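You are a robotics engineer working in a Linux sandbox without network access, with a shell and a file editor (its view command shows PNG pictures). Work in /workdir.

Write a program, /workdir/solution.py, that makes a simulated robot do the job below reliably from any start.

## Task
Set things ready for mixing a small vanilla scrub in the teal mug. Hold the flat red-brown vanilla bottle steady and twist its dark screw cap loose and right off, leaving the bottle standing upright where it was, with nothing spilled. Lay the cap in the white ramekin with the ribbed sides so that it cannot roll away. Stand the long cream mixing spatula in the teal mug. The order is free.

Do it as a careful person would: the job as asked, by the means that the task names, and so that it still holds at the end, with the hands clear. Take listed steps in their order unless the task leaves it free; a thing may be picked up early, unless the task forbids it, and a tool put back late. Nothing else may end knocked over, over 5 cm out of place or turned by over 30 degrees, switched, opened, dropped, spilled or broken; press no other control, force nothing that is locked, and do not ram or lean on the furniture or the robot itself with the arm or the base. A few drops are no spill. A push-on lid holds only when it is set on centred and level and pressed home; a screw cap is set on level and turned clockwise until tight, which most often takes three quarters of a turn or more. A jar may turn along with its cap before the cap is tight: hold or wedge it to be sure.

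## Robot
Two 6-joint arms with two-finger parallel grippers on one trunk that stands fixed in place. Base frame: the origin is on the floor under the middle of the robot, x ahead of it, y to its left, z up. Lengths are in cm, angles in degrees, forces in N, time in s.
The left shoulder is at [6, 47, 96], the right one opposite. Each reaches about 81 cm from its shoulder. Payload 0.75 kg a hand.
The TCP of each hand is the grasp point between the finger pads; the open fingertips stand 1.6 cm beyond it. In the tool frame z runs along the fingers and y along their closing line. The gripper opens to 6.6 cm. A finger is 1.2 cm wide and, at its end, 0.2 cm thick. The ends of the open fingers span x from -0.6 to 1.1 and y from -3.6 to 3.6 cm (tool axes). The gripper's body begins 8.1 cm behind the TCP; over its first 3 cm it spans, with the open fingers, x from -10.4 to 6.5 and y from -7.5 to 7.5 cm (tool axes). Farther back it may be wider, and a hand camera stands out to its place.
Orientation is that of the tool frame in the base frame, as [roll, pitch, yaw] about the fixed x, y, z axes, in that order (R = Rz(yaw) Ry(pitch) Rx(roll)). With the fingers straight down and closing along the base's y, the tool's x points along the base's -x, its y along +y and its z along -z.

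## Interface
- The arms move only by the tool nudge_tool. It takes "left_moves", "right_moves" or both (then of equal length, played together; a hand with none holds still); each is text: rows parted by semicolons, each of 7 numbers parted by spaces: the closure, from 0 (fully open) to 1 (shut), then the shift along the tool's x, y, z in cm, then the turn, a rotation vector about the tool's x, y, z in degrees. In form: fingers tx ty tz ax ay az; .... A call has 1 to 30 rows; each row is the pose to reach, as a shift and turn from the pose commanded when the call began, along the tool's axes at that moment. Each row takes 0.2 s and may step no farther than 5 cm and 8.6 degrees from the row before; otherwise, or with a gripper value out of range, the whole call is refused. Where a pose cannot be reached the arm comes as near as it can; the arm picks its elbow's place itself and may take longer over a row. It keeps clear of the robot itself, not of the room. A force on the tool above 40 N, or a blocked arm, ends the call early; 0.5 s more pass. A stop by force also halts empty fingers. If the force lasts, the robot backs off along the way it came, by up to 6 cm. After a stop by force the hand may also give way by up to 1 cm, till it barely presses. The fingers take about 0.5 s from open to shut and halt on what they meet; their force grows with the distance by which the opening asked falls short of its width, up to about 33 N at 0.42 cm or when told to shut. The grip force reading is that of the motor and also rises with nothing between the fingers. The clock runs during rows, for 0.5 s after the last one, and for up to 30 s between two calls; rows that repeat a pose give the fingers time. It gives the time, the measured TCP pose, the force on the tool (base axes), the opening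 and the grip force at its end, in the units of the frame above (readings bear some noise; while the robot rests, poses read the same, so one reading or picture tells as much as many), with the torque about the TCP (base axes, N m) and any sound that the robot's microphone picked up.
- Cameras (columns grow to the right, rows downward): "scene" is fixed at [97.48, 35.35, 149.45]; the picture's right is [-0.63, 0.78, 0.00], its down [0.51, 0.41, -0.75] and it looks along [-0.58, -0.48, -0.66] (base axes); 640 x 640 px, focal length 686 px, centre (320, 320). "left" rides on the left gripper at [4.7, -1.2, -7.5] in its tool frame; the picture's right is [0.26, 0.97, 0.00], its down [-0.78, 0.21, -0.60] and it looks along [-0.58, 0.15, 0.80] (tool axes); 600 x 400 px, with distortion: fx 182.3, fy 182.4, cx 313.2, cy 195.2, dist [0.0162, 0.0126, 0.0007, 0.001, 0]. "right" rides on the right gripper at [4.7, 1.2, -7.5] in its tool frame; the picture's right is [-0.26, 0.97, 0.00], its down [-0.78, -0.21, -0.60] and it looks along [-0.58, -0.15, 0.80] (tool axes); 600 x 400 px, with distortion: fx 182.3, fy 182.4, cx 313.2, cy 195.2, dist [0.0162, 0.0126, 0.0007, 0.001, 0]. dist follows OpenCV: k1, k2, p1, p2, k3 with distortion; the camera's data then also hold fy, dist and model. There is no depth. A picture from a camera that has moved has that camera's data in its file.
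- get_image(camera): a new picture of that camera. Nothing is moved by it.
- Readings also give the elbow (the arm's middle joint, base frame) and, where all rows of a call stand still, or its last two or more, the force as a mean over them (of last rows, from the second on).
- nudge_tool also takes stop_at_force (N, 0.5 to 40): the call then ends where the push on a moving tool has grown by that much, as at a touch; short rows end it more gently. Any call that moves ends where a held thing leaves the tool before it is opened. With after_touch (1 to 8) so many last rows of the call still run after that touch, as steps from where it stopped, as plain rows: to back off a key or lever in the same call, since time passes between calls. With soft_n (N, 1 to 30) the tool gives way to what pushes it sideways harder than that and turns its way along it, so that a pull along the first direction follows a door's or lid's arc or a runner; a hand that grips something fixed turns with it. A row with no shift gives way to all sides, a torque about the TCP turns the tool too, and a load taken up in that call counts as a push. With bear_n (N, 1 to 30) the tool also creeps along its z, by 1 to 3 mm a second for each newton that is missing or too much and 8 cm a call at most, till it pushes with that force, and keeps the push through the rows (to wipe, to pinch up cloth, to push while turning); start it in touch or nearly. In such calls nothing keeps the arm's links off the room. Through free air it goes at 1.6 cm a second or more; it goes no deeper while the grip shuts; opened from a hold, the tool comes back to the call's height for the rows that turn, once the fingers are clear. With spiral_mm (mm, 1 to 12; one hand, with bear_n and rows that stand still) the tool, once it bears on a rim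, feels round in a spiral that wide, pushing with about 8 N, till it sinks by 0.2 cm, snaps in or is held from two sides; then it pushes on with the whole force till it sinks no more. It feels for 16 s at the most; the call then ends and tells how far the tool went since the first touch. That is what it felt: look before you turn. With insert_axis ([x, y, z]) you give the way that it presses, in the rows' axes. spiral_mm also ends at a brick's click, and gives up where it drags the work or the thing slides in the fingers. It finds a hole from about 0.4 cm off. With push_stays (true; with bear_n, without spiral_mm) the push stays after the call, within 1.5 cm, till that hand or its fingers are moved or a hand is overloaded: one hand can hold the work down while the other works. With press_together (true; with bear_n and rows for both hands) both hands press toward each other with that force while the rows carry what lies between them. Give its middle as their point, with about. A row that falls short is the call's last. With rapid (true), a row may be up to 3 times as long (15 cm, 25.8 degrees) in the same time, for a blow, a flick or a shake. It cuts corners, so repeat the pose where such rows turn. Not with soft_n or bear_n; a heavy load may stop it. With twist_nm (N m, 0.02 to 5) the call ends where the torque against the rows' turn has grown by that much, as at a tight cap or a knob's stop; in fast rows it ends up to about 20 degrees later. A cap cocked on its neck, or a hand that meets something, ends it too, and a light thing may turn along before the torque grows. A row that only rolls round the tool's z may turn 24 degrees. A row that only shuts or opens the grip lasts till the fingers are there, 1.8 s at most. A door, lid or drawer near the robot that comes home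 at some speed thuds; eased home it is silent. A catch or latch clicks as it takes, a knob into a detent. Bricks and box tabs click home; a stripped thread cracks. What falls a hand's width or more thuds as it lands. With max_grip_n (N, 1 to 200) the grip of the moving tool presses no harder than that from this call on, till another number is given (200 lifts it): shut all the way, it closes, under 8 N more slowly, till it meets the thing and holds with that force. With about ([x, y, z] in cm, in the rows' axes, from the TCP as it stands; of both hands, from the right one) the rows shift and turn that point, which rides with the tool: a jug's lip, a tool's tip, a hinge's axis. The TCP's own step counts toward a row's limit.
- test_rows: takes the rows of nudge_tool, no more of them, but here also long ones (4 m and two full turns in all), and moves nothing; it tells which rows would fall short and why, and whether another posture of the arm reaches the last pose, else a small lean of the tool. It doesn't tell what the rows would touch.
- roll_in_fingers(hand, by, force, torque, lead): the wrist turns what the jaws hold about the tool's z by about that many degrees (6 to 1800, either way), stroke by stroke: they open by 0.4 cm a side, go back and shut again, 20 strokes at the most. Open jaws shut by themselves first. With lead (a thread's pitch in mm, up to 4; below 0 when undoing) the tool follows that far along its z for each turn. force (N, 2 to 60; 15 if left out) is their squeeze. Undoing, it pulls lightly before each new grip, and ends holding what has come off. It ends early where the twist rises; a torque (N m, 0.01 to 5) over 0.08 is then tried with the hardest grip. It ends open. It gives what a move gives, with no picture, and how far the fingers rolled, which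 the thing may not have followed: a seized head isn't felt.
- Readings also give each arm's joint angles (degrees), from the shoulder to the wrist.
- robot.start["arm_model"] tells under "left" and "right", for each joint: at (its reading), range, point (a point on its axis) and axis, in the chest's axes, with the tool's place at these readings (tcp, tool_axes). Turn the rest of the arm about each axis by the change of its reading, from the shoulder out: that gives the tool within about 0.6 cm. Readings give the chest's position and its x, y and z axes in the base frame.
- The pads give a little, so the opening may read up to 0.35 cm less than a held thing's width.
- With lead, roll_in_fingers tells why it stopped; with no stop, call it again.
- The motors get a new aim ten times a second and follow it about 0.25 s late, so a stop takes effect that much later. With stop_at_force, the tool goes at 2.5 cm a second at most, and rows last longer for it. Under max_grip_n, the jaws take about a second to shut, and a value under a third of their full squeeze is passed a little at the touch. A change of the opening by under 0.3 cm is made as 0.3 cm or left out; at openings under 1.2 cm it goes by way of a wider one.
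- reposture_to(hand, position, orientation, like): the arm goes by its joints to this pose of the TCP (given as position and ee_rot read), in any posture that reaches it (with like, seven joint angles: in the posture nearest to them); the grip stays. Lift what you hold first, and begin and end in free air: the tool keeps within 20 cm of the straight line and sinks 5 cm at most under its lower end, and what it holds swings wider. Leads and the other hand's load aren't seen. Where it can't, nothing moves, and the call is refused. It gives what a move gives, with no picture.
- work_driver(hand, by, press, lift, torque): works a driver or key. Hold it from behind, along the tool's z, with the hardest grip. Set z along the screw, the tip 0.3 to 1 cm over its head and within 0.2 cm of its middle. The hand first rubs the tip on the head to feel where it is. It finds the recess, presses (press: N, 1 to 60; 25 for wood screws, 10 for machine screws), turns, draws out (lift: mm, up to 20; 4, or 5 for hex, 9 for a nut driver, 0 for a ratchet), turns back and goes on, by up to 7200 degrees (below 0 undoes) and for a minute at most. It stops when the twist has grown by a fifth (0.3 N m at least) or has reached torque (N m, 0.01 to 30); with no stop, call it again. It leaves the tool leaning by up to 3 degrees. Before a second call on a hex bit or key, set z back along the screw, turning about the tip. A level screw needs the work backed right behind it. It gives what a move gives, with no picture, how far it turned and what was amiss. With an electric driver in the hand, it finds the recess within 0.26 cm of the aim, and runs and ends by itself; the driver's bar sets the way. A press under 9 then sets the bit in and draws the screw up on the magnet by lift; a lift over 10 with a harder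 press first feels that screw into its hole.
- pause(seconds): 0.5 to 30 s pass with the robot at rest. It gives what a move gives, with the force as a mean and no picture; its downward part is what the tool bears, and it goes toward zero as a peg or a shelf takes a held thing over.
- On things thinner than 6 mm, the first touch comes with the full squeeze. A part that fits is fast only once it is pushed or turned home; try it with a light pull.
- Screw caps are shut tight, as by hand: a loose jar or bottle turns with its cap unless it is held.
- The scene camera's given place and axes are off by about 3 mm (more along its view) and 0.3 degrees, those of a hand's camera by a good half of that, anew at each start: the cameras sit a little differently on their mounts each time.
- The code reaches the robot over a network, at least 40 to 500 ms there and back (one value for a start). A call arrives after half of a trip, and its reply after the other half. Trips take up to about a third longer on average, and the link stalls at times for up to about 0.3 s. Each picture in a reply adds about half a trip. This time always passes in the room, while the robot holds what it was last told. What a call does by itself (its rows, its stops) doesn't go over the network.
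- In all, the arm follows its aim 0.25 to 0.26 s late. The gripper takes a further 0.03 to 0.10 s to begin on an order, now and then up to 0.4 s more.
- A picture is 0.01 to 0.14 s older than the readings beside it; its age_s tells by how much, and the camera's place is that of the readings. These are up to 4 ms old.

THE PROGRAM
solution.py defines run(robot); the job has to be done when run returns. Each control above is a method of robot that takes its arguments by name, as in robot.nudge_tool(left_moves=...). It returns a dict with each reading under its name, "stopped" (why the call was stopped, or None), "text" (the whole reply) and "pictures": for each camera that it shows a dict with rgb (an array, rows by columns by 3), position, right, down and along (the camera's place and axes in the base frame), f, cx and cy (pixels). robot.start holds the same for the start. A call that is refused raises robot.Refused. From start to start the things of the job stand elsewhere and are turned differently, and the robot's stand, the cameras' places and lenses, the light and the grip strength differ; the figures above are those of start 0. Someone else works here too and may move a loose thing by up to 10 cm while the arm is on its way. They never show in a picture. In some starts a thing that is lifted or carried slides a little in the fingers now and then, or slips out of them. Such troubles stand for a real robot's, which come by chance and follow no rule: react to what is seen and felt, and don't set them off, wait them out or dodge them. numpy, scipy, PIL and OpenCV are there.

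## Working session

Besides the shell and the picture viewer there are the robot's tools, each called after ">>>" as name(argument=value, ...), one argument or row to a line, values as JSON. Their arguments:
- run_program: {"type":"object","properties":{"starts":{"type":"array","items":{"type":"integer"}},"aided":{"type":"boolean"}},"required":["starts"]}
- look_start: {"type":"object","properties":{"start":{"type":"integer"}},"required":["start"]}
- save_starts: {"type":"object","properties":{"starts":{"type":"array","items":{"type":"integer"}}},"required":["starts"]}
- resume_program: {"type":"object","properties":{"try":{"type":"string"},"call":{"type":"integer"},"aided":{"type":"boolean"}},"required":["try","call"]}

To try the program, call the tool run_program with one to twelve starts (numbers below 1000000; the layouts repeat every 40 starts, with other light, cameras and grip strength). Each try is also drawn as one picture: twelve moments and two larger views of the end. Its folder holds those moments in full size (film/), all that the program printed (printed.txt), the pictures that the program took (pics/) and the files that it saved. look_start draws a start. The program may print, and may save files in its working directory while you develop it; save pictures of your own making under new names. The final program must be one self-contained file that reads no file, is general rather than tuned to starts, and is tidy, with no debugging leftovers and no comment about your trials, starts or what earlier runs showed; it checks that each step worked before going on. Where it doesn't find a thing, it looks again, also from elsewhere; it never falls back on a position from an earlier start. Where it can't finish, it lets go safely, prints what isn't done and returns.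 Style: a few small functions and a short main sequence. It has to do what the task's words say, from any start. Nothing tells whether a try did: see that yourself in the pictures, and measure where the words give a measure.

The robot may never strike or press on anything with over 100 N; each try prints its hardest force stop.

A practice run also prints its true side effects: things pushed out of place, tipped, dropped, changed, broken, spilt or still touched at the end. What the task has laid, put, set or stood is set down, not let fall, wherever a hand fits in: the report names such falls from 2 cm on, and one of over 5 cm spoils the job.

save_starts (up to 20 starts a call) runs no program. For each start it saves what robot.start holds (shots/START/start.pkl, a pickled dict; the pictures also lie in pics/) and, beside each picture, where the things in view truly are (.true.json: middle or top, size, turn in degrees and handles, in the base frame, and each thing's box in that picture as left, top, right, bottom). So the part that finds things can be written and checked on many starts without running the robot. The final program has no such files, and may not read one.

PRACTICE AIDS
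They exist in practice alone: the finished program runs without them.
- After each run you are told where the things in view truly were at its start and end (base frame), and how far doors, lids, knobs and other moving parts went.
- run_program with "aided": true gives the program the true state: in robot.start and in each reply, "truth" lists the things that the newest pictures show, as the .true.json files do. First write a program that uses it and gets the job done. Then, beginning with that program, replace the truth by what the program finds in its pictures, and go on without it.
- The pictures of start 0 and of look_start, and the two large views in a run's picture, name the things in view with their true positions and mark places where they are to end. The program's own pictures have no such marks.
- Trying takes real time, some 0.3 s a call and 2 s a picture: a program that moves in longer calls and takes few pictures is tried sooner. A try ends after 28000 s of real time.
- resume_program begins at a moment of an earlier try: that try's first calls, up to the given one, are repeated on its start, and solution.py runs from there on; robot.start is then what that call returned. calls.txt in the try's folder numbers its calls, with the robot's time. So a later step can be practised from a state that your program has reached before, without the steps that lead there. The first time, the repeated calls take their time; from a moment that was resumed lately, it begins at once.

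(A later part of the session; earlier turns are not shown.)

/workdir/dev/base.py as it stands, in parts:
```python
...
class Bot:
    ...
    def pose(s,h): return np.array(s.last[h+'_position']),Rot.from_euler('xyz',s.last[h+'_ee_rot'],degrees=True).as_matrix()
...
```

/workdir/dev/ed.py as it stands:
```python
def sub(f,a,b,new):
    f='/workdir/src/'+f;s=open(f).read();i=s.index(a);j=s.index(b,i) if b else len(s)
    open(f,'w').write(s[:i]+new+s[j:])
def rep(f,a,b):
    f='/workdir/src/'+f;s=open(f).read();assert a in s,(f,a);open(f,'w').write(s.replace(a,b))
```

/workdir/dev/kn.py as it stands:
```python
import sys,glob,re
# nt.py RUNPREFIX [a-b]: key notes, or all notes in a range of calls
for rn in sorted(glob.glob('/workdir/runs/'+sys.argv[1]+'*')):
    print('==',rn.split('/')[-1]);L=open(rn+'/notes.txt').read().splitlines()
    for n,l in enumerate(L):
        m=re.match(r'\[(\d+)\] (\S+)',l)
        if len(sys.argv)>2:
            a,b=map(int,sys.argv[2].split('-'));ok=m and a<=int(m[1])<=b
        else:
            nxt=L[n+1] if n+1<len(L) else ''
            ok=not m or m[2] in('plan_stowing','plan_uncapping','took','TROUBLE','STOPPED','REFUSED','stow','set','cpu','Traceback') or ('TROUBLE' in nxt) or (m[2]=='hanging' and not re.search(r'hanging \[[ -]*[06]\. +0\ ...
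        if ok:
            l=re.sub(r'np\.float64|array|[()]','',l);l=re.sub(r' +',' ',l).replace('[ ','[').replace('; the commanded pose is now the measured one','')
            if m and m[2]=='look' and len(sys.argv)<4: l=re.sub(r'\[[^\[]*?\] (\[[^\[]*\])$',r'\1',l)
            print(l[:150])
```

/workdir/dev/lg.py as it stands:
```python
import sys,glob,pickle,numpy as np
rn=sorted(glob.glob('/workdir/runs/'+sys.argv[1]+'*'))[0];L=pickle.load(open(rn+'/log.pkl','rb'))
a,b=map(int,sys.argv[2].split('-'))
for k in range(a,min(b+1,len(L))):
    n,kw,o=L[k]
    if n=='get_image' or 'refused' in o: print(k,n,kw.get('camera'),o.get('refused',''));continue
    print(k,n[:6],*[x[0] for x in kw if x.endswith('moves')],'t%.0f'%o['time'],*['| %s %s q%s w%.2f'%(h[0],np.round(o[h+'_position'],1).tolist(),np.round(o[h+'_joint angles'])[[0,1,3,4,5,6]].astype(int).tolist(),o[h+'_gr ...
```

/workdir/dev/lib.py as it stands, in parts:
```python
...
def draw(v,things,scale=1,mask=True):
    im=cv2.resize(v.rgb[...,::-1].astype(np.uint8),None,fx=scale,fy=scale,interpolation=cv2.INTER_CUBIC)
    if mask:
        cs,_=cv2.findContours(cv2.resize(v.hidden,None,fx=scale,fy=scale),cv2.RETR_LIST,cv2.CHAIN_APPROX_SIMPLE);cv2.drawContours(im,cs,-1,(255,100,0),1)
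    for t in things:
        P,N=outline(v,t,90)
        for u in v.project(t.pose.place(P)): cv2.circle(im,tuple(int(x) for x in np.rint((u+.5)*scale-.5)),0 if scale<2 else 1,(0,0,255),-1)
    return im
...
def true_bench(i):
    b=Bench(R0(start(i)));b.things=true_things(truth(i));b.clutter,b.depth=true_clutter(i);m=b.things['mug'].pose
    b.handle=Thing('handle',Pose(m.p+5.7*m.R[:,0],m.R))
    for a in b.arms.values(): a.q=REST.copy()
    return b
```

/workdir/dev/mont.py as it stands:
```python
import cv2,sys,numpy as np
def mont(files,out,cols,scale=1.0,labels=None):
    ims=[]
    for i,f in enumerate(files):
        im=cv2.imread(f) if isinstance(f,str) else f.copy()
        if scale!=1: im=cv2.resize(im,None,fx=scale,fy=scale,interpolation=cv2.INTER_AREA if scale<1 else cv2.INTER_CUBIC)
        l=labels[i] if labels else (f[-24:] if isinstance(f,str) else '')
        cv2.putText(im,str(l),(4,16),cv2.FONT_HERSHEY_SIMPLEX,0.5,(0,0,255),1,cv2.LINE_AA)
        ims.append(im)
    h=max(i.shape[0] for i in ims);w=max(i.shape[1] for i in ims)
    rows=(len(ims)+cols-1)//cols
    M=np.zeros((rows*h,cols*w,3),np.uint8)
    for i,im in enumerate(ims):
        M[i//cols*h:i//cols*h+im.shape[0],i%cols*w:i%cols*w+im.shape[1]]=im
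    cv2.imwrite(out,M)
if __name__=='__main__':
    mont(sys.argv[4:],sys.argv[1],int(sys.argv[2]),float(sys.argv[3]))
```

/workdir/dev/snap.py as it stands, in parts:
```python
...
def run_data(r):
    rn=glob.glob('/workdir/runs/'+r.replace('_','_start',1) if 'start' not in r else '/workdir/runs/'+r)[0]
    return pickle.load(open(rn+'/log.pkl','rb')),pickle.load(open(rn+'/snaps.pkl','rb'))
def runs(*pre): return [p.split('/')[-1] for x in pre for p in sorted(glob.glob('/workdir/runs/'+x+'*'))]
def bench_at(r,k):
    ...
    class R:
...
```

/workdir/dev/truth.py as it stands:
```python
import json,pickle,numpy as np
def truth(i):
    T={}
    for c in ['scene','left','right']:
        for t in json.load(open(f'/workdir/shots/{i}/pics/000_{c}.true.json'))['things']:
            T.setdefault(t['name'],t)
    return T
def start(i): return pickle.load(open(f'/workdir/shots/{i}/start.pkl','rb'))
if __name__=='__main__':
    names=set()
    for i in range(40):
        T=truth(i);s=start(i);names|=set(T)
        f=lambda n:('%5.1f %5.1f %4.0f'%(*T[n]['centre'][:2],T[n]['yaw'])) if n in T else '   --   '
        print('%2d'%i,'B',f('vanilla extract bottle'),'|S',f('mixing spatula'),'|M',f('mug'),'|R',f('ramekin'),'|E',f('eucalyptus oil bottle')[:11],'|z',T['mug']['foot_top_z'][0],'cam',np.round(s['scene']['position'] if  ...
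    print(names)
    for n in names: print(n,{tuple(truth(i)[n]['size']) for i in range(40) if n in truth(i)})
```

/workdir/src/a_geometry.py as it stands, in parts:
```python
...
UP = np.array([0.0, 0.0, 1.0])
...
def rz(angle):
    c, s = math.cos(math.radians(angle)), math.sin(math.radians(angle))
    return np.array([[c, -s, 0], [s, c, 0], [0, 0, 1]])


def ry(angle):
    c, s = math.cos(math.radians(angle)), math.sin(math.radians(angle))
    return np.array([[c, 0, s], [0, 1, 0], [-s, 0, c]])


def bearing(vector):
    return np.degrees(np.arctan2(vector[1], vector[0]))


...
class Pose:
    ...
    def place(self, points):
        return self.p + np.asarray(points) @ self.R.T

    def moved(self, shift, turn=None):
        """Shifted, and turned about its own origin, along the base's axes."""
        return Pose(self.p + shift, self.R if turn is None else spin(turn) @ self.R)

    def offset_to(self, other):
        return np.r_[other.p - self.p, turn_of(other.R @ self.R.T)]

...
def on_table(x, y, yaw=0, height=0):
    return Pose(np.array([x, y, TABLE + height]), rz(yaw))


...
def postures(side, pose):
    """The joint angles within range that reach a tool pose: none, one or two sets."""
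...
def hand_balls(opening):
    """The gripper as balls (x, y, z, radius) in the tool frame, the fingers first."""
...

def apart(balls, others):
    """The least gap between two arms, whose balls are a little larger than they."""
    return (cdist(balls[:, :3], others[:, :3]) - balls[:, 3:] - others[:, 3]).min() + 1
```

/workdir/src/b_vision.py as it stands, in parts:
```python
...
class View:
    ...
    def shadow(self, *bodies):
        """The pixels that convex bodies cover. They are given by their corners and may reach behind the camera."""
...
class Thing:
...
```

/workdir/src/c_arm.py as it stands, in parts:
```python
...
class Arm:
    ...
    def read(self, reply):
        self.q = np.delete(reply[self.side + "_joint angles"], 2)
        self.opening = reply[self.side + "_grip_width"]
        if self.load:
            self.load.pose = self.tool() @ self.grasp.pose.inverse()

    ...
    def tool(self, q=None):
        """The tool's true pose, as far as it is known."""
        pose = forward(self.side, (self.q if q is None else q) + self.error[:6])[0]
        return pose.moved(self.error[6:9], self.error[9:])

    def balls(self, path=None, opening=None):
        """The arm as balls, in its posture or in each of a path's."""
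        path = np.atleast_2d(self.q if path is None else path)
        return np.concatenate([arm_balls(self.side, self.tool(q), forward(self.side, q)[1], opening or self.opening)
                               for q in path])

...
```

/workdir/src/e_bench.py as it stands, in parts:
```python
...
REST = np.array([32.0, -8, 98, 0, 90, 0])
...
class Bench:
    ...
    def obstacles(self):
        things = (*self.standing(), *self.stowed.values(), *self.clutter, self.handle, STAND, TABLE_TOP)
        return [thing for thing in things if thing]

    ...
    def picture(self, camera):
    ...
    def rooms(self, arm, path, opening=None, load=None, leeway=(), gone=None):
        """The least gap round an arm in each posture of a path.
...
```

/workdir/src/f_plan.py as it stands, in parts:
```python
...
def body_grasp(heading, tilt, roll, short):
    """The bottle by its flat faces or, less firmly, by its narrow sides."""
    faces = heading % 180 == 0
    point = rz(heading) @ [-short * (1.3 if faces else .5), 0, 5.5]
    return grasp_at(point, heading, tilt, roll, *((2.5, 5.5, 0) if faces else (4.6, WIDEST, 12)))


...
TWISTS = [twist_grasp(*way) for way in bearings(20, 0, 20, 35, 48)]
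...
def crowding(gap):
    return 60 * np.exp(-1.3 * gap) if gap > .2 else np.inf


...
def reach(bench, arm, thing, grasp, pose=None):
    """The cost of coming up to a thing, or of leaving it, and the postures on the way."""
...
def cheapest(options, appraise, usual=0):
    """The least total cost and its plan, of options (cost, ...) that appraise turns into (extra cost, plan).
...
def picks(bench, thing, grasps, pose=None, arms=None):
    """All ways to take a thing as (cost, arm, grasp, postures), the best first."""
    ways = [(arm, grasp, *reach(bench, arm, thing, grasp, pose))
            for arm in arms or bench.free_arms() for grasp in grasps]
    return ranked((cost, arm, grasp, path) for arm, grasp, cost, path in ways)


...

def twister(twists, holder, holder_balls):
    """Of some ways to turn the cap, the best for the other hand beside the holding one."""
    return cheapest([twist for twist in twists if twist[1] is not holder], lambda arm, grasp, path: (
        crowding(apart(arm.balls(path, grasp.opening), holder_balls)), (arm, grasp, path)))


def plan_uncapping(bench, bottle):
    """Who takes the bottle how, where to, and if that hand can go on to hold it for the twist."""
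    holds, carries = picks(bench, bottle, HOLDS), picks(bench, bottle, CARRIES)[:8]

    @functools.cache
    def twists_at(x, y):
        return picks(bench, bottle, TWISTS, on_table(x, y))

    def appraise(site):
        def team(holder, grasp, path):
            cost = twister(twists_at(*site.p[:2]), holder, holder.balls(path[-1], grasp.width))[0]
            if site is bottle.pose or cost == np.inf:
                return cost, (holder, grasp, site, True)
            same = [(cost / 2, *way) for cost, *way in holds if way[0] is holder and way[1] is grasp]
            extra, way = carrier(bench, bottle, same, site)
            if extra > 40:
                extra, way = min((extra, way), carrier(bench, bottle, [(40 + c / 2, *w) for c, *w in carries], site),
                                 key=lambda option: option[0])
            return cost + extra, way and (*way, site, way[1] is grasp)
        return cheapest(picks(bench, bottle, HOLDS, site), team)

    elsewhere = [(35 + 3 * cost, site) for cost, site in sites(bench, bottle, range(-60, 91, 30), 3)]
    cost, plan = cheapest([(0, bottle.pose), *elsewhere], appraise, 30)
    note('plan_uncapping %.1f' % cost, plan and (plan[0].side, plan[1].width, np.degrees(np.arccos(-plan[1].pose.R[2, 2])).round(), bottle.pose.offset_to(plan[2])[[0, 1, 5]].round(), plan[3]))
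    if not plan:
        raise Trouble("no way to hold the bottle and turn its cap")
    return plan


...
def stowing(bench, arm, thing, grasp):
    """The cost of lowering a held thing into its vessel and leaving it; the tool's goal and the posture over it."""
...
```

```bash
cd /workdir/dev; grep -c "def missing" ../src/b_vision.py; grep -c "clearly swung" ../src/d_map.py; python kn.py 019_start46 126-200 | cut -c1-170; python lg.py 019_start46 128-150
```

```text
1
1
== 019_start46
[126] took capped 2.48 [-0.06 -0. 0. -0.28 0.08 0.09]
[139] stroke 0 2.38 [0.12 -0.27 -0.7 ] ext [40.1, 0.2, 81.1] -83.0 cap [40.0, 0.2, 85.8] -83.0 pat [45.3, -11.5, 83.9] 78.0
[140] turned [0.83 -0.73 -0.52] [0.3 -0.07 -0.06] ext [40.2, 0.2, 81.1] -80.0 cap [40.1, 0.2, 85.8] -76.0 pat [45.3, -11.5, 83.9] 78.0
[146] stroke 50.0 2.2 [0.15 -0.28 -0.43] ext [40.4, 0.3, 81.1] -80.0 cap [40.3, 0.3, 85.8] -76.0 pat [45.3, -11.5, 83.9] 78.0
[147] turned [0.34 -0.45 -0.45] [0.34 -0.09 -0.04] ext [40.2, 0.1, 81.1] -78.0 cap [40.2, 0.0, 85.9] -32.0 pat [45.3, -11.5, 83.9] 78.0
[153] stroke 100.0 2.2 [0.19 -0.19 -0.44] ext [40.4, 0.3, 81.1] -79.0 cap [40.4, 0.2, 85.9] -31.0 pat [45.3, -11.5, 83.9] 78.0
[154] turned [0.39 -0.21 -0.37] [0.52 -0.01 -0.07] ext [40.4, 0.2, 81.1] -78.0 cap [40.4, 0.1, 85.9] 19.0 pat [45.3, -11.5, 83.9] 78.0
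[160] stroke 150.0 2.2 [0.06 -0.3 -0.32] ext [40.4, 0.2, 81.1] -79.0 cap [40.3, 0.2, 85.9] 19.0 pat [45.3, -11.5, 83.9] 78.0
[161] turned [0.29 -0.29 -0.34] [0.46 -0.06 0.01] ext [40.4, 0.2, 81.2] -79.0 cap [40.3, 0.1, 86.0] 68.0 pat [45.3, -11.5, 83.9] 78.0
[167] stroke 200.0 2.13 [0.08 -0.39 -0.56] ext [40.5, 0.3, 81.2] -79.0 cap [40.5, 0.3, 86.0] 68.0 pat [45.3, -11.5, 83.9] 78.0
[168] turned [0.27 -0.45 -0.47] [0.52 0.01 -0.09] ext [40.4, 0.2, 81.1] -79.0 cap [40.4, 0.1, 86.0] 117.0 pat [45.3, -11.5, 83.9] 78.0
[174] stroke 250.0 2.13 [0.17 -0.31 -0.5 ] ext [40.5, 0.3, 81.1] -80.0 cap [40.5, 0.2, 86.0] 116.0 pat [45.3, -11.5, 83.9] 78.0
[175] turned [0.27 -0.39 -0.49] [0.44 -0.05 -0.09] ext [40.3, 0.2, 81.1] -79.0 cap [40.3, 0.1, 86.1] 165.0 pat [45.3, -11.5, 83.9] 78.0
[176] pull 0.04 [-0.01 -0.23 0.45] 2.13 ext [40.3, -0.1, 81.6] -79.0 cap [40.3, -0.2, 86.5] 165.0 pat [45.3, -11.5, 83.9] 78.0
[184] stroke 300.0 2.17 [0.04 -0.25 -0.35] ext [40.1, 0.1, 81.1] -79.0 cap [40.2, 0.1, 86.1] 165.0 pat [45.3, -11.5, 83.9] 78.0
[185] turned [0.24 -0.17 -0.34] [0.27 -0.09 -0.06] ext [40.2, 0.1, 81.1] -79.0 cap [40.2, 0.0, 86.1] -145.0 pat [45.3, -11.5, 83.9] 78.0
[186] pull 0.13 [-0.03 -0.29 0.47] 2.17 ext [40.0, -0.2, 81.5] -79.0 cap [40.1, -0.2, 86.5] -145.0 pat [45.3, -11.5, 83.9] 78.0
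[194] stroke 350.0 2.1 [-0.05 -0.45 -0.64] ext [40.1, 0.3, 81.1] -81.0 cap [40.1, 0.2, 86.1] -145.0 pat [45.3, -11.5, 83.9] 78.0
[195] REFUSED nudge_tool row 1 steps farther than a row can; nothing moved
[195] TROUBLE row 1 steps farther than a row can; nothing moved
[197] STOPPED nudge_tool stopped in row 3 right hand: the force on the tool passed its limit at 40 N the readings are from after the stop hand on the 
[199] STOPPED nudge_tool stopped in row 6 left hand: the force on the tool passed its limit at 40 N the readings are from after the stop hand on the o
[199] cpu 22
128 nudge_ r t135 | l [39.8, 1.9, 81.9] q[46, 36, 97, 68, 23, -96] w2.48 | r [32.8, -30.4, 106.8] q[32, -9, 98, 0, 90, 0] w4.51 
129 repost t136 | l [39.9, 1.9, 81.9] q[46, 36, 97, 68, 23, -96] w2.48 | r [39.0, -2.0, 93.1] q[50, 30, 74, 12, 57, -38] w4.51 
130 get_image right 
131 nudge_ r t138 | l [39.9, 1.9, 81.9] q[46, 36, 97, 68, 23, -96] w2.48 | r [39.4, -0.4, 89.8] q[51, 35, 72, 12, 54, -38] w4.51 
132 get_image right 
133 nudge_ r t140 | l [39.9, 1.8, 81.9] q[46, 36, 97, 68, 23, -96] w2.48 | r [39.6, 0.2, 87.8] q[51, 37, 72, 12, 52, -39] w4.51 
134 get_image right 
135 nudge_ r t141 | l [40.1, 2.0, 81.9] q[46, 36, 97, 68, 23, -96] w2.48 | r [40.2, 0.4, 87.3] q[51, 38, 72, 12, 50, -39] w4.51 
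136 nudge_ r t142 | l [40.1, 2.0, 81.9] q[45, 36, 97, 68, 23, -96] w2.48 | r [40.3, 0.4, 86.8] q[51, 39, 72, 12, 50, -38] w4.51 
137 nudge_ r t143 | l [40.1, 2.0, 81.8] q[45, 36, 97, 68, 23, -96] w2.45 | r [40.2, 0.3, 86.7] q[51, 39, 72, 12, 50, -38] w4.51 
138 nudge_ r t144 | l [40.2, 2.0, 81.8] q[45, 36, 97, 68, 23, -96] w2.45 | r [39.7, 0.3, 85.6] q[51, 40, 72, 12, 51, -39] w4.51 
139 nudge_ r t145 | l [40.1, 2.0, 81.8] q[45, 36, 97, 68, 23, -96] w2.45 | r [39.9, 0.2, 85.6] q[51, 40, 72, 12, 50, -40] w2.38 
140 nudge_ r t147 | l [40.1, 2.0, 81.8] q[46, 36, 97, 68, 23, -96] w2.42 | r [40.6, -0.3, 85.7] q[47, 50, 51, 20, 75, -90] w2.03 
141 nudge_ r t148 | l [40.1, 2.0, 81.8] q[46, 36, 97, 68, 23, -96] w2.42 | r [40.2, 0.0, 85.4] q[47, 51, 51, 21, 75, -92] w3.81 
142 nudge_ r t151 | l [40.2, 2.1, 81.8] q[45, 36, 97, 68, 23, -96] w2.42 | r [40.0, 0.3, 85.6] q[51, 40, 71, 12, 51, -39] w3.81 
143 nudge_ r t152 | l [40.2, 2.0, 81.8] q[45, 36, 97, 68, 23, -96] w2.42 | r [39.9, 0.2, 85.6] q[51, 40, 71, 12, 51, -39] w3.81 
144 nudge_ r t153 | l [40.2, 2.1, 81.8] q[45, 36, 97, 68, 23, -96] w2.42 | r [40.0, 0.3, 85.8] q[51, 40, 71, 12, 51, -39] w3.81 
145 nudge_ r t154 | l [40.2, 2.1, 81.8] q[45, 36, 97, 68, 23, -96] w2.42 | r [40.0, 0.3, 85.8] q[51, 40, 71, 12, 51, -39] w3.81 
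146 nudge_ r t155 | l [40.2, 2.1, 81.8] q[45, 36, 97, 68, 23, -96] w2.42 | r [40.1, 0.2, 86.0] q[51, 40, 71, 12, 51, -39] w2.20 
147 nudge_ r t158 | l [40.1, 1.9, 81.9] q[46, 36, 97, 68, 23, -96] w2.42 | r [40.3, 0.1, 85.8] q[47, 50, 51, 21, 74, -89] w2.17 
148 nudge_ r t158 | l [40.0, 1.9, 81.9] q[46, 36, 97, 68, 23, -96] w2.42 | r [40.4, 0.1, 85.8] q[47, 51, 51, 20, 75, -91] w3.78 
149 nudge_ r t161 | l [40.2, 2.0, 81.8] q[45, 36, 97, 68, 23, -96] w2.42 | r [40.0, 0.3, 85.6] q[51, 40, 71, 12, 51, -39] w3.78 
150 nudge_ r t162 | l [40.2, 2.0, 81.8] q[45, 36, 97, 68, 23, -96] w2.42 | r [39.9, 0.2, 85.6] q[51, 40, 71, 12, 51, -38] w3.78 
```

```bash
cd /workdir/dev; cat > t.py <<'P'
from snap import *
def closest(r,k):
    b,_=bench_at(r,k);L,S=run_data(r)
    for a in b.arms.values(): a.read(L[k][2])
    A,B=(b.arms[h].balls() for h in('left','right'));D=cdist(A[:,:3],B[:,:3])-A[:,3:]-B[:,3]
    HA,HB=(np.r_[hand_balls(b.arms[h].opening),np.zeros((16,4))] for h in('left','right'))
    i,j=np.unravel_index(D.argmin(),D.shape);print(r,k,'%.2f'%D[i,j],HA[i],HB[j],'tilts',[np.degrees(np.arccos(-a.tool().R[2,2])).round() for a in b.arms.values()])
for k in(133,135,138,139,140,142,146,147,194): closest('019_46',k)
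for r in runs('019_start40','019_start44','018_start8'):
    try: L,S=run_data(r)
    except Exception: continue
    ks=[int(l[1:].split(']')[0]) for l in open('/workdir/runs/'+r+'/notes.txt') if ' stroke ' in l or ' turned ' in l]
    for k in ks[:2]: closest(r,k-1);closest(r,k)
P
python t.py; ls ../runs/019_start46/film; python - <<'P'
import sys;sys.path.insert(0,'/workdir/dev')
import cv2,glob
from mont import mont
F=sorted(glob.glob('/workdir/runs/019_start46/film/*'))
mont([cv2.imread(f) for f in F[8:12]],'/workdir/dev/z.png',2,1,[f[-14:] for f in F[8:12]])
P
```

```text
019_46 133 0.06 [ -9.4  -1.1 -11.    1.3] [-2.03  1.6  -8.5   1.3 ] tilts [np.float64(42.0), np.float64(20.0)]
019_46 135 0.01 [ -9.4  -1.1 -11.    1.3] [-2.03  1.6  -8.5   1.3 ] tilts [np.float64(43.0), np.float64(21.0)]
019_46 138 -0.36 [ -9.9   1.1 -12.    1.3] [ -7.6  -1.1 -12.    1.3] tilts [np.float64(43.0), np.float64(19.0)]
019_46 139 -0.21 [ -9.9   1.1 -12.    1.3] [ -7.6  -1.1 -12.    1.3] tilts [np.float64(43.0), np.float64(19.0)]
019_46 140 -0.03 [ -9.9   1.1 -12.    1.3] [ -7.6  -1.1 -12.    1.3] tilts [np.float64(42.0), np.float64(20.0)]
019_46 142 -0.34 [ -9.9   1.1 -12.    1.3] [ -7.6  -1.1 -12.    1.3] tilts [np.float64(43.0), np.float64(19.0)]
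019_46 146 0.10 [ -9.9   1.1 -12.    1.3] [ -7.6  -1.1 -12.    1.3] tilts [np.float64(43.0), np.float64(19.0)]
019_46 147 0.14 [ -9.9  -1.1 -12.    1.3] [ -7.6   1.1 -12.    1.3] tilts [np.float64(43.0), np.float64(20.0)]
019_46 194 0.19 [ -9.9   1.1 -12.    1.3] [ -7.6  -1.1 -12.    1.3] tilts [np.float64(42.0), np.float64(19.0)]
019_start40 111 1.02 [ -9.4  -1.1 -11.    1.3] [-1.21  6.4  -8.5   1.3 ] tilts [np.float64(76.0), np.float64(20.0)]
019_start40 112 1.02 [ -9.4  -1.1 -11.    1.3] [-1.21  6.4  -8.5   1.3 ] tilts [np.float64(76.0), np.float64(20.0)]
019_start40 112 1.02 [ -9.4  -1.1 -11.    1.3] [-1.21  6.4  -8.5   1.3 ] tilts [np.float64(76.0), np.float64(20.0)]
019_start40 113 1.75 [-1.   -3.27 -3.2   1.2 ] [0.   1.42 1.   0.6 ] tilts [np.float64(76.0), np.float64(20.0)]
019_start44 186 1.57 [ 0.   -2.58  1.    0.6 ] [-1.    2.24 -3.2   1.2 ] tilts [np.float64(20.0), np.float64(75.0)]
019_start44 187 1.88 [ 0.   -1.42  1.    0.6 ] [-1.    2.24 -3.2   1.2 ] tilts [np.float64(20.0), np.float64(76.0)]
019_start44 187 1.88 [ 0.   -1.42  1.    0.6 ] [-1.    2.24 -3.2   1.2 ] tilts [np.float64(20.0), np.float64(76.0)]
019_start44 188 1.79 [-1.21 -6.4  -8.5   1.3 ] [ -9.4   1.1 -11.    1.3] tilts [np.float64(20.0), np.float64(75.0)]
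00_0s.png
01_20s.png
02_33s.png
03_44s.png
04_62s.png
05_73s.png
06_94s.png
07_105s.png
08_126s.png
09_157s.png
10_187s.png
11_228s.png
```

View /workdir/dev/z.png

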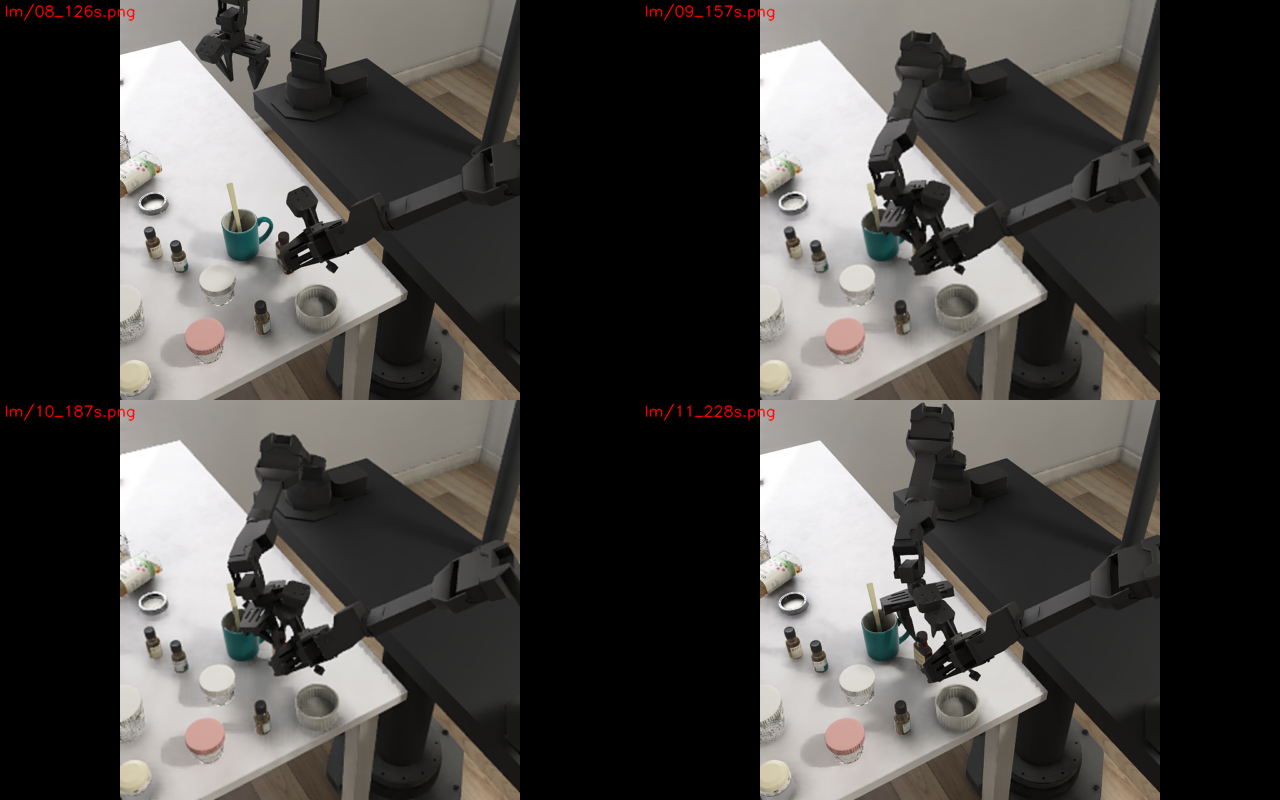

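```bash
cd /workdir/dev; cat > t.py <<'P'
from snap import *
r='019_42';L,S=run_data(r)
for k0,k1 in((80,95),(117,131)):
    b,_=bench_at(r,k0)
    for a in b.arms.values(): a.q=REST.copy()
    bottle=b.things['bottle'];print(bottle.pose.p,bearing(bottle.pose.R[:,0]),[(t.shape,t.pose.p[:2]) for t in b.obstacles()][:8])
    h,g,site,ready=plan_uncapping(b,bottle);c,p=reach(b,h,bottle,g);print('hold',c,p[-1])
    tw=picks(b,bottle,TWISTS,on_table(*site.p[:2]));print([(round(c),a.side) for c,a,*_ in tw][:20])
    c,(a,tg,path)=twister(tw,h,h.balls(p[-1],g.width));print('twist',c,np.degrees(np.arccos(-tg.pose.R[2,2])),path,apart(a.balls(path,4.5),h.balls(p[-1],g.width)))
    b,_=bench_at(r,k1)
    for x in b.arms.values(): x.read(L[k1][2])
    bottle=b.things['bottle'];a=b.arms[a.side];at=on_table(*bottle.pose.p[:2])@tg.pose;print(bottle.pose.p,a.postures(at),a.postures(on_table(*bottle.pose.p[:2])@tg.then), b.rooms(a,path,4.5,gone=bottle))
P
python t.py
```

```text
[50.33  7.65 76.  ] 47.51919961854221 [('mug', array([49.15, -6.87])), ('capped', array([50.33,  7.65])), ('ramekin', array([29.51, 12.78])), ('vial', array([48.26, 30.98])), ('vial', array([71.15, 19.86])), ('vial', array([78.27, 17.29])), ('jar', array([57.14, 38.12])), ('jar', array([59.97, 24.81]))]
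plan_uncapping 100.7 ('right', 2.5, np.float64(42.0), array([0., 0., 0.]), True)
hold 45.712338705489834 [52.75 56.07 56.42 -9.95 24.41 10.21]
[(3, 'left'), (3, 'left'), (3, 'left'), (3, 'left'), (3, 'left'), (3, 'left'), (3, 'left'), (4, 'left'), (4, 'left'), (10, 'left'), (10, 'left'), (14, 'left'), (15, 'left'), (15, 'left'), (15, 'left'), (26, 'left'), (26, 'left'), (34, 'left'), (34, 'left')]
twist 55.037087166666765 34.999999999999986 [[ 24.85  54.16  35.65  38.64  91.54 -93.38]
 [ 26.83  54.35  40.76  38.77  86.07 -94.83]
 [ 28.82  55.65  43.76  39.14  81.43 -95.73]
 [ 29.99  43.21  67.83  41.47  57.15 -81.58]
 [ 33.6   36.04  81.35  37.31  36.66 -57.88]] 0.30503640194024284
[50.33  7.73 76.  ] [array([ 28.74,  55.51,  44.04,  39.15,  81.35, -95.87]), array([  28.74,   55.51,   44.04, -140.85,  -81.45,   84.13])] [array([ 33.52,  35.96,  81.51,  37.41,  36.64, -58.05]), array([  33.52,   35.96,   81.51, -142.59,  -36.74,  121.95])] [5.21 3.74 0.71 0.16 0.07]
[50.7   7.81 76.  ] 48.158978146550275 [('mug', array([48.77, -7.41])), ('capped', array([50.7 ,  7.81])), ('ramekin', array([29.46, 12.82])), ('vial', array([48.26, 30.98])), ('vial', array([71.15, 19.86])), ('vial', array([78.27, 17.29])), ('jar', array([57.14, 38.12])), ('jar', array([59.97, 24.81]))]
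plan_uncapping 83.3 ('right', 2.5, np.float64(42.0), array([0., 0., 0.]), True)
hold 27.543339382530966 [52.5  56.89 54.9  -8.18 24.84  7.96]
[(3, 'left'), (3, 'left'), (3, 'left'), (3, 'left'), (3, 'left'), (3, 'left'), (3, 'left'), (4, 'left'), (4, 'left'), (10, 'left'), (10, 'left'), (15, 'left'), (16, 'left'), (16, 'left'), (16, 'left'), (28, 'left'), (28, 'left'), (38, 'left'), (38, 'left')]
twist 55.73503061430861 48.0 [[  20.1    57.73   36.84   51.06   92.38  -99.41]
 [  22.63   57.61   41.59   51.39   87.42 -101.15]
 [  25.19   58.52   44.36   51.99   83.1  -102.22]
 [  26.34   43.53   73.96   60.26   55.    -98.54]
 [  30.92   35.     90.54   71.05   29.28  -91.52]] 0.2915467751410892
[50.73  7.9  76.  ] [array([  25.09,   58.48,   44.42,   51.98,   83.14, -102.31]), array([  25.09,   58.48,   44.42, -128.02,  -83.35,   77.69])] [array([ 30.81,  34.97,  90.59,  71.09,  29.35, -91.64]), array([  30.81,   34.97,   90.59, -108.91,  -29.56,   88.36])] [7.26 3.94 0.56 0.19 0.09]
```

```bash
cd /workdir/dev; cat > /tmp/e.py <<'P'
import sys;sys.path.insert(0,'/workdir/dev')
from ed import *
sub('a_geometry.py','\n\n\n\n\ndef apart',None,'''


def apart(balls, others):
    """The least gap between two sets of balls."""
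    return (cdist(balls[:, :3], others[:, :3]) - balls[:, 3:] - others[:, 3]).min()
''')
sub('f_plan.py','def twister','def plan_uncapping','''def twister(twists, holder, holder_balls, margin=0):
    """Of some ways to turn the cap, the best for the other hand beside the holding one."""
    def appraise(arm, grasp, path):
        swept = arm.balls(np.r_[path, (path[1:] + path[:-1]) / 2], grasp.opening)
        return crowding(apart(swept, holder_balls) - margin), (arm, grasp, path)
    return cheapest([twist for twist in twists if twist[1] is not holder], appraise)


''')
rep('f_plan.py','holder.balls(path[-1], grasp.width))[0]','holder.balls(path[-1], grasp.width), .3)[0]')
P
python /tmp/e.py
cat > p1.py <<'P'
from lib import *
import lib
tilt=lambda g:np.degrees(np.arccos(-g.pose.R[2,2]))
for i in (map(int,sys.argv[1:]) if len(sys.argv)>1 else range(40)):
    b=true_bench(i);T=b.things;t=time.time();out=[]
    lib.note=lambda *a:out.append(a[0])
    axes=rz(i*77%360)@ry(120);T['spatula']=b.stowed['spatula']=Thing('spatula',Pose(T['mug'].pose.p+rz(i*77%360)@[3.4,0,9.6]-(8.5/axes[2,0]+8.7)*axes[:,0],axes))
    try:
        h,g,site,ready=plan_uncapping(b,T['bottle']);out.append('%s w%.1f t%.0f %s %s'%(h.side[0],g.width,tilt(g),T['bottle'].pose.offset_to(site)[[0,1,5]].round().astype(int).tolist(),ready))
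        if ready:
            c0,p=reach(b,h,T['bottle'],g,site);hb=h.balls(p[-1],g.width)
            c,(a,tg,path)=twister(picks(b,T['bottle'],TWISTS,on_table(*site.p[:2])),h,hb)
            out.append('hold %.0f q3 %.0f q5 %.0f | twist %.0f t%.0f q3 %.0f q5 %.0f gap %.1f'%(c0,p[:,2].min(),abs(p[:,4]).min(),c,tilt(tg),path[:,2].min(),abs(path[:,4]).min(),apart(a.balls(path,4.5),hb)))
            cap=Thing('cap',site);out.append('cap %.0f'%stowing(b,a,cap,Pose(-9*UP,np.eye(3))@tg.pose)[0])
    except Trouble as e: pass
    print(i,*out,'| %.0fs'%(time.time()-t),flush=True)
P
(python p1.py $(seq 0 19) > /tmp/a.txt 2>&1 & python p1.py $(seq 20 39) > /tmp/b.txt 2>&1; wait); cat /tmp/a.txt /tmp/b.txt | sed 's/plan_uncapping //'
```

```text
0 48.9 l w4.6 t75 [0, 0, 0] True hold 23 q3 67 q5 47 | twist 19 t20 q3 50 q5 57 gap 1.1 cap 32 | 0s
1 69.7 l w2.5 t75 [0, 0, 0] True hold 37 q3 98 q5 55 | twist 25 t20 q3 40 q5 61 gap 1.1 cap 32 | 0s
2 116.0 l w4.6 t25 [-4, 3, 0] False | 21s
3 45.1 r w4.6 t75 [0, 0, 0] True hold 23 q3 63 q5 48 | twist 15 t0 q3 56 q5 74 gap 1.1 cap 9 | 1s
4 142.9 l w4.6 t25 [-6, -6, 0] False | 28s
5 142.1 l w2.2 t25 [-4, 1, 0] False | 52s
6 115.4 r w4.6 t75 [0, 0, 0] True hold 40 q3 85 q5 64 | twist 63 t48 q3 68 q5 16 gap 0.3 cap 21 | 62s
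7 60.5 r w2.5 t75 [0, 0, 0] True hold 45 q3 77 q5 50 | twist 12 t20 q3 50 q5 50 gap 1.5 cap 13 | 1s
8 116.0 l w2.5 t25 [-3, 0, 0] False | 35s
9 159.9 l w2.5 t25 [-16, 7, 30] False | 60s
10 141.5 r w2.5 t0 [-3, 14, 0] False | 31s
11 119.3 l w2.5 t25 [-5, 5, 0] False | 24s
12 167.6 r w2.2 t45 [-14, 14, 0] False | 39s
13 62.4 r w4.6 t75 [0, 0, 0] True hold 23 q3 104 q5 51 | twist 32 t48 q3 43 q5 20 gap 1.0 cap 20 | 1s
14 26.4 r w2.5 t75 [0, 0, 0] True hold 11 q3 95 q5 46 | twist 12 t0 q3 40 q5 80 gap 1.6 cap 9 | 1s
15 115.6 r w4.6 t75 [-2, 2, 0] True hold 23 q3 82 q5 33 | twist 20 t20 q3 43 q5 54 gap 1.1 cap 13 | 35s
16 111.7 l w2.5 t60 [-3, -6, -30] True hold 2 q3 85 q5 44 | twist 31 t20 q3 50 q5 52 gap 0.6 cap 17 | 32s
17 50.6 r w4.6 t75 [0, 0, 0] True hold 23 q3 107 q5 49 | twist 21 t35 q3 43 q5 33 gap 1.1 cap 17 | 1s
18 46.7 r w4.6 t75 [0, 0, 0] True hold 23 q3 96 q5 60 | twist 17 t0 q3 44 q5 79 gap 1.1 cap 9 | 1s
19 130.0 l w4.6 t25 [-3, 0, 0] False | 31s
20 21.3 r w2.5 t75 [0, 0, 0] True hold 11 q3 58 q5 34 | twist 7 t0 q3 49 q5 77 gap 1.6 cap 9 | 1s
21 125.5 l w4.6 t25 [-6, 5, 0] False | 36s
22 159.1 l w2.2 t45 [-6, 3, 0] False | 21s
23 75.9 r w4.6 t75 [0, 0, 0] True hold 23 q3 114 q5 51 | twist 46 t48 q3 31 q5 20 gap 1.0 cap 21 | 3s
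24 97.1 l w2.5 t60 [-2, -2, 0] True hold 4 q3 90 q5 26 | twist 29 t20 q3 48 q5 54 gap 0.6 cap inf | 30s
25 146.6 l w2.5 t60 [-1, -2, -30] True hold 9 q3 45 q5 79 | twist 46 t20 q3 33 q5 62 gap 0.6 cap 13 | 51s
26 141.6 l w2.5 t50 [-9, -1, 0] False | 43s
27 173.6 l w2.5 t25 [-13, -7, -30] False | 33s
28 93.2 l w4.6 t75 [0, 0, 0] True hold 40 q3 82 q5 37 | twist 46 t20 q3 26 q5 62 gap 1.1 cap 16 | 5s
29 156.0 r w4.6 t25 [5, -1, -30] False | 20s
30 55.3 l w2.5 t60 [0, 0, 0] True hold 3 q3 72 q5 80 | twist 40 t20 q3 64 q5 50 gap 0.6 cap 16 | 1s
31 80.1 l w4.6 t75 [0, 0, 0] True hold 28 q3 83 q5 35 | twist 44 t20 q3 31 q5 60 gap 0.7 cap 18 | 2s
32 110.2 r w2.5 t75 [-5, 2, 30] True hold 11 q3 108 q5 48 | twist 18 t20 q3 47 q5 55 gap 1.1 cap 13 | 24s
33 27.1 r w2.5 t75 [0, 0, 0] True hold 17 q3 58 q5 25 | twist 7 t0 q3 67 q5 70 gap 1.7 cap 9 | 1s
34 52.8 r w4.6 t75 [0, 0, 0] True hold 23 q3 71 q5 37 | twist 21 t20 q3 49 q5 57 gap 0.9 cap 13 | 0s
35 155.7 l w2.5 t50 [-9, -7, 0] False | 68s
36 109.7 l w2.5 t60 [-6, 2, -30] True hold 2 q3 90 q5 64 | twist 28 t20 q3 56 q5 54 gap 0.7 cap 76 | 31s
37 45.4 r w4.6 t75 [0, 0, 0] True hold 23 q3 73 q5 26 | twist 15 t0 q3 71 q5 68 gap 1.1 cap 9 | 1s
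38 83.5 r w2.5 t60 [0, 0, 0] True hold 37 q3 66 q5 45 | twist 31 t0 q3 62 q5 72 gap 0.5 cap 10 | 7s
39 120.0 l w2.5 t25 [-4, 3, -30] False | 33s
```

```bash
cd /workdir/dev; cat > t.py <<'P'
from lib import *
import lib
lib.note=lambda *a:0
tilt=lambda g:np.degrees(np.arccos(-g.pose.R[2,2]))
def bg(heading,t,roll,z):
    g=body_grasp(heading,t,roll,1);return replace(g,pose=g.pose.moved((z-5.5)*UP))
H={(t,z):[bg(h,t,r,z) for h in range(0,360,90) for r in(0,180)] for t,z in[(42,5.5),(52,5.5),(60,5.5),(60,4.8),(64,6),(70,5.5),(75,5.5),(80,6.1),(84,6.4)]}
for i in map(int,sys.argv[1:]):
    b=true_bench(i);T=b.things
    axes=rz(i*77%360)@ry(120);T['spatula']=b.stowed['spatula']=Thing('spatula',Pose(T['mug'].pose.p+rz(i*77%360)@[3.4,0,9.6]-(8.5/axes[2,0]+8.7)*axes[:,0],axes))
    bo=T['bottle'];tw=picks(b,bo,TWISTS,on_table(*bo.pose.p[:2]));out=[]
    for key,G in H.items():
        hs=picks(b,bo,G)
        c=cheapest(hs,lambda h,g,p:(twister(tw,h,h.balls(p[-1],g.width),.3)[0],None))[0]
        out.append('%4.0f'%c if hs else '   -')
    print('%2d'%i,*out,'  tw',{a.side[0] for _,a,*_ in tw},flush=True)
P
echo "   42   52   60  60lo  64   70   75   80   84"; (python t.py $(seq 0 19) > /tmp/a.txt 2>&1 & python t.py $(seq 20 39) > /tmp/b.txt 2>&1; wait); cat /tmp/a.txt /tmp/b.txt
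```

```text
   42   52   60  60lo  64   70   75   80   84
 0  inf  inf  inf   51  inf   54   49   57   71   tw {'r'}
 1  inf  inf  inf   62  inf   68   70   81    -   tw {'l', 'r'}
 2    -    -  inf  inf  inf  inf  inf  inf  inf   tw {'l'}
 3  inf  inf  inf   47  inf   49   45   46   53   tw {'l'}
 4  inf  inf  inf  inf  inf  inf  inf  inf  inf   tw {'l'}
 5    -    -    -    -    -    -    -    -    -   tw {'l'}
 6  inf  inf  inf  116  inf  108  115    -    -   tw {'l', 'r'}
 7  inf  inf  inf    -  inf    -   61   61   65   tw {'l'}
 8  inf  inf  inf   76  inf    -    -    -    -   tw {'l', 'r'}
 9  inf  inf  inf  inf  inf  inf  inf    -    -   tw {'l'}
10  inf  inf  inf  inf  inf  inf  inf  inf    -   tw {'r'}
11  inf  inf  inf  inf  inf  inf  inf  inf  inf   tw {'l'}
12  inf  inf  inf    -  inf  inf    -    -    -   tw set()
13  inf  inf  inf   65  inf   64   62   83    -   tw {'l', 'r'}
14  inf  inf   59   30   64   29   26   32   42   tw {'l', 'r'}
15  inf  inf  inf  inf  inf  inf  inf   63   70   tw {'l'}
16  inf  inf  inf   55  inf  inf  inf  inf    -   tw {'l'}
17  inf  inf   69   57  inf   54   51   56   63   tw {'l', 'r'}
18  inf  inf  inf   48  inf   49   47   50   55   tw {'l', 'r'}
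19  inf    -  inf  inf  inf  inf  inf  inf  inf   tw {'l'}
20  inf  inf   49   30   57   28   21   27   37   tw {'l'}
21  inf    -  inf  inf  inf  inf  inf  inf  inf   tw {'l'}
22  inf  inf  inf  inf    -    -    -    -    -   tw set()
23  inf  inf  inf   69  inf   77   76   84   65   tw {'l', 'r'}
24  inf  inf  inf   64  inf  inf  inf  inf    -   tw {'l', 'r'}
25  inf  inf  inf    -    -    -    -    -    -   tw {'l'}
26  inf  inf  inf  inf  inf    -    -    -    -   tw set()
27    -    -  inf  inf  inf    -    -    -    -   tw {'l'}
28  inf  inf  inf  107  inf  106   93   90    -   tw {'r'}
29  inf    -  inf  inf  inf  inf    -  inf  inf   tw {'r'}
30  inf  inf   55   40   56    -    -    -    -   tw {'l', 'r'}
31  inf  inf  inf   90  inf   84   80   73   74   tw {'r'}
32  inf  inf  inf  inf  inf  inf  inf  inf  inf   tw {'r'}
33  inf  inf   63   45   64   42   27   28   51   tw {'l'}
34  inf  inf  inf   66  inf   65   53   56   60   tw {'l'}
35  inf    -    -    -  inf    -    -    -    -   tw set()
36  inf  inf  inf   58  inf    -    -    -    -   tw {'l', 'r'}
37  inf  inf  inf  inf  inf   57   45   45   54   tw {'l'}
38  inf  inf   83  inf   84  inf  inf  inf  inf   tw {'l'}
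39  inf  inf  inf  inf  inf  inf    -    -    -   tw {'l'}
```

```bash
cd /workdir/dev; sed -i 's/for t,z in\[.*\]}/for t,z in[(35,3),(42,3),(42,3.8),(52,3.3),(52,4.2),(60,4),(60,4.7),(68,4.6),(75,5.5),(80,6.1)]}/' t.py
echo "   35/3 42/3 42/38 52/33 52/42 60/4 60/47 68/46 75 80"; (python t.py $(seq 0 19) > /tmp/a.txt 2>&1 & python t.py $(seq 20 39) > /tmp/b.txt 2>&1; wait); cat /tmp/a.txt /tmp/b.txt
```

```text
   35/3 42/3 42/38 52/33 52/42 60/4 60/47 68/46 75 80
 0  inf  inf  inf   53  inf   48   49   42   49   57   tw {'r'}
 1  inf  inf  inf  inf  inf   53   59   67   70   81   tw {'r', 'l'}
 2  inf    -    -  inf    -  inf  inf  inf  inf  inf   tw {'l'}
 3  inf  inf  inf   47   59   35   44   37   45   46   tw {'l'}
 4  inf  inf  inf  inf  inf  inf  inf  inf  inf  inf   tw {'l'}
 5    -    -    -    -    -    -    -    -    -    -   tw {'l'}
 6  inf  inf  inf  104  inf   88  111   90  115    -   tw {'r', 'l'}
 7  inf  inf  inf    -  inf    -    -   59   61   61   tw {'l'}
 8  inf  inf  inf   62   48    -    -    -    -    -   tw {'r', 'l'}
 9  inf  inf  inf  inf  inf  inf  inf  inf  inf    -   tw {'l'}
10  inf  inf  inf  inf  inf  inf  inf  inf  inf  inf   tw {'r'}
11  inf  inf  inf  inf  inf  inf  inf  inf  inf  inf   tw {'l'}
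12  inf  inf  inf    -    -    -    -    -    -    -   tw set()
13  inf  inf  inf   66  inf   53   66   51   62   83   tw {'r', 'l'}
14  inf  inf  inf   23   35   17   28   22   26   32   tw {'r', 'l'}
15  inf  inf  inf  inf  inf  inf  inf  inf  inf   63   tw {'l'}
16  inf  inf  inf   60  inf   52   52  inf  inf  inf   tw {'l'}
17  inf  inf  inf   23   33   47   54   41   51   56   tw {'r', 'l'}
18  inf   84  inf   47   61   37   46   38   47   50   tw {'r', 'l'}
19  inf    -    -    -    -  inf  inf  inf  inf  inf   tw {'l'}
20  inf  inf  inf   22   33   17   27   22   21   27   tw {'l'}
21  inf  inf  inf    -    -  inf  inf  inf  inf  inf   tw {'l'}
22  inf  inf  inf  inf  inf  inf  inf    -    -    -   tw set()
23  inf  inf  inf   70   81   68   69   65   76   84   tw {'r', 'l'}
24  inf   81  inf   71   55  inf   63  inf  inf  inf   tw {'r', 'l'}
25  inf  inf  inf  inf  inf    -    -    -    -    -   tw {'l'}
26  inf  inf  inf  inf  inf  inf  inf    -    -    -   tw set()
27  inf    -    -    -    -  inf  inf    -    -    -   tw {'l'}
28  inf  inf  inf  108  inf  101  105  100   93   90   tw {'r'}
29    -    -  inf    -    -    -  inf    -    -  inf   tw {'r'}
30  inf  inf  inf   31   40   33   38    -    -    -   tw {'r', 'l'}
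31  inf  inf  inf   93  inf   79   88   70   80   73   tw {'r'}
32  inf  inf  inf  inf  inf  inf  inf  inf  inf  inf   tw {'r'}
33  inf  inf  inf   34   43   32   43   37   27   28   tw {'l'}
34  inf  inf  inf  inf  inf   62   66   53   53   56   tw {'l'}
35  inf    -    -    -    -    -    -    -    -    -   tw set()
36  inf  inf  inf   56   61   55   57    -    -    -   tw {'r', 'l'}
37  inf  inf  inf  inf  inf  inf  inf   50   45   45   tw {'l'}
38  inf  inf  inf  inf  inf  inf  inf  inf  inf  inf   tw {'l'}
39  inf  inf  inf  inf  inf  inf  inf    -    -    -   tw {'l'}
```

```bash
cd /workdir/dev; cat > t.py <<'P'
from snap import *
import lib
def F(L): return np.array([(x,y,z) for x,z,t in L for y in (0,t)])
ims=[]
for r,k in(('019_44',31),('019_40',78),('019_40',158),('019_46',123),('019_43',5),('019_42',54)):
    b,_=bench_at(r,k);L,S=run_data(r)
    while L[k][0]!='get_image' or L[k][1]['camera']=='scene': k+=1
    b,_=bench_at(r,k);h=L[k][1]['camera'];v=b.picture(h);a=b.arms[h];v.rgb=255*(v.rgb/255)**.6
    im=draw(v,[])
    G=F([(-.6,1.7,.3),(.7,1.7,.3),(3.2,-3.7,2.3),(3.2,-6,2.3),(-2.7,-4,2.3),(-2.7,-8,4.2),(2.3,-8,4.2),(2.3,-5.5,4.2),(-2.3,-5.5,4.2)])
    m=v.shadow(*(a.tool().place((G+[0,a.opening/2,0])*[1,s,1]) for s in(-1,1)))
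    cv2.drawContours(im,cv2.findContours(m,cv2.RETR_LIST,cv2.CHAIN_APPROX_SIMPLE)[0],-1,(0,0,255),1);ims.append(im)
mont(ims,'z.png',3,1,['']*6)
P
python t.py
```

```text
(no output)
```

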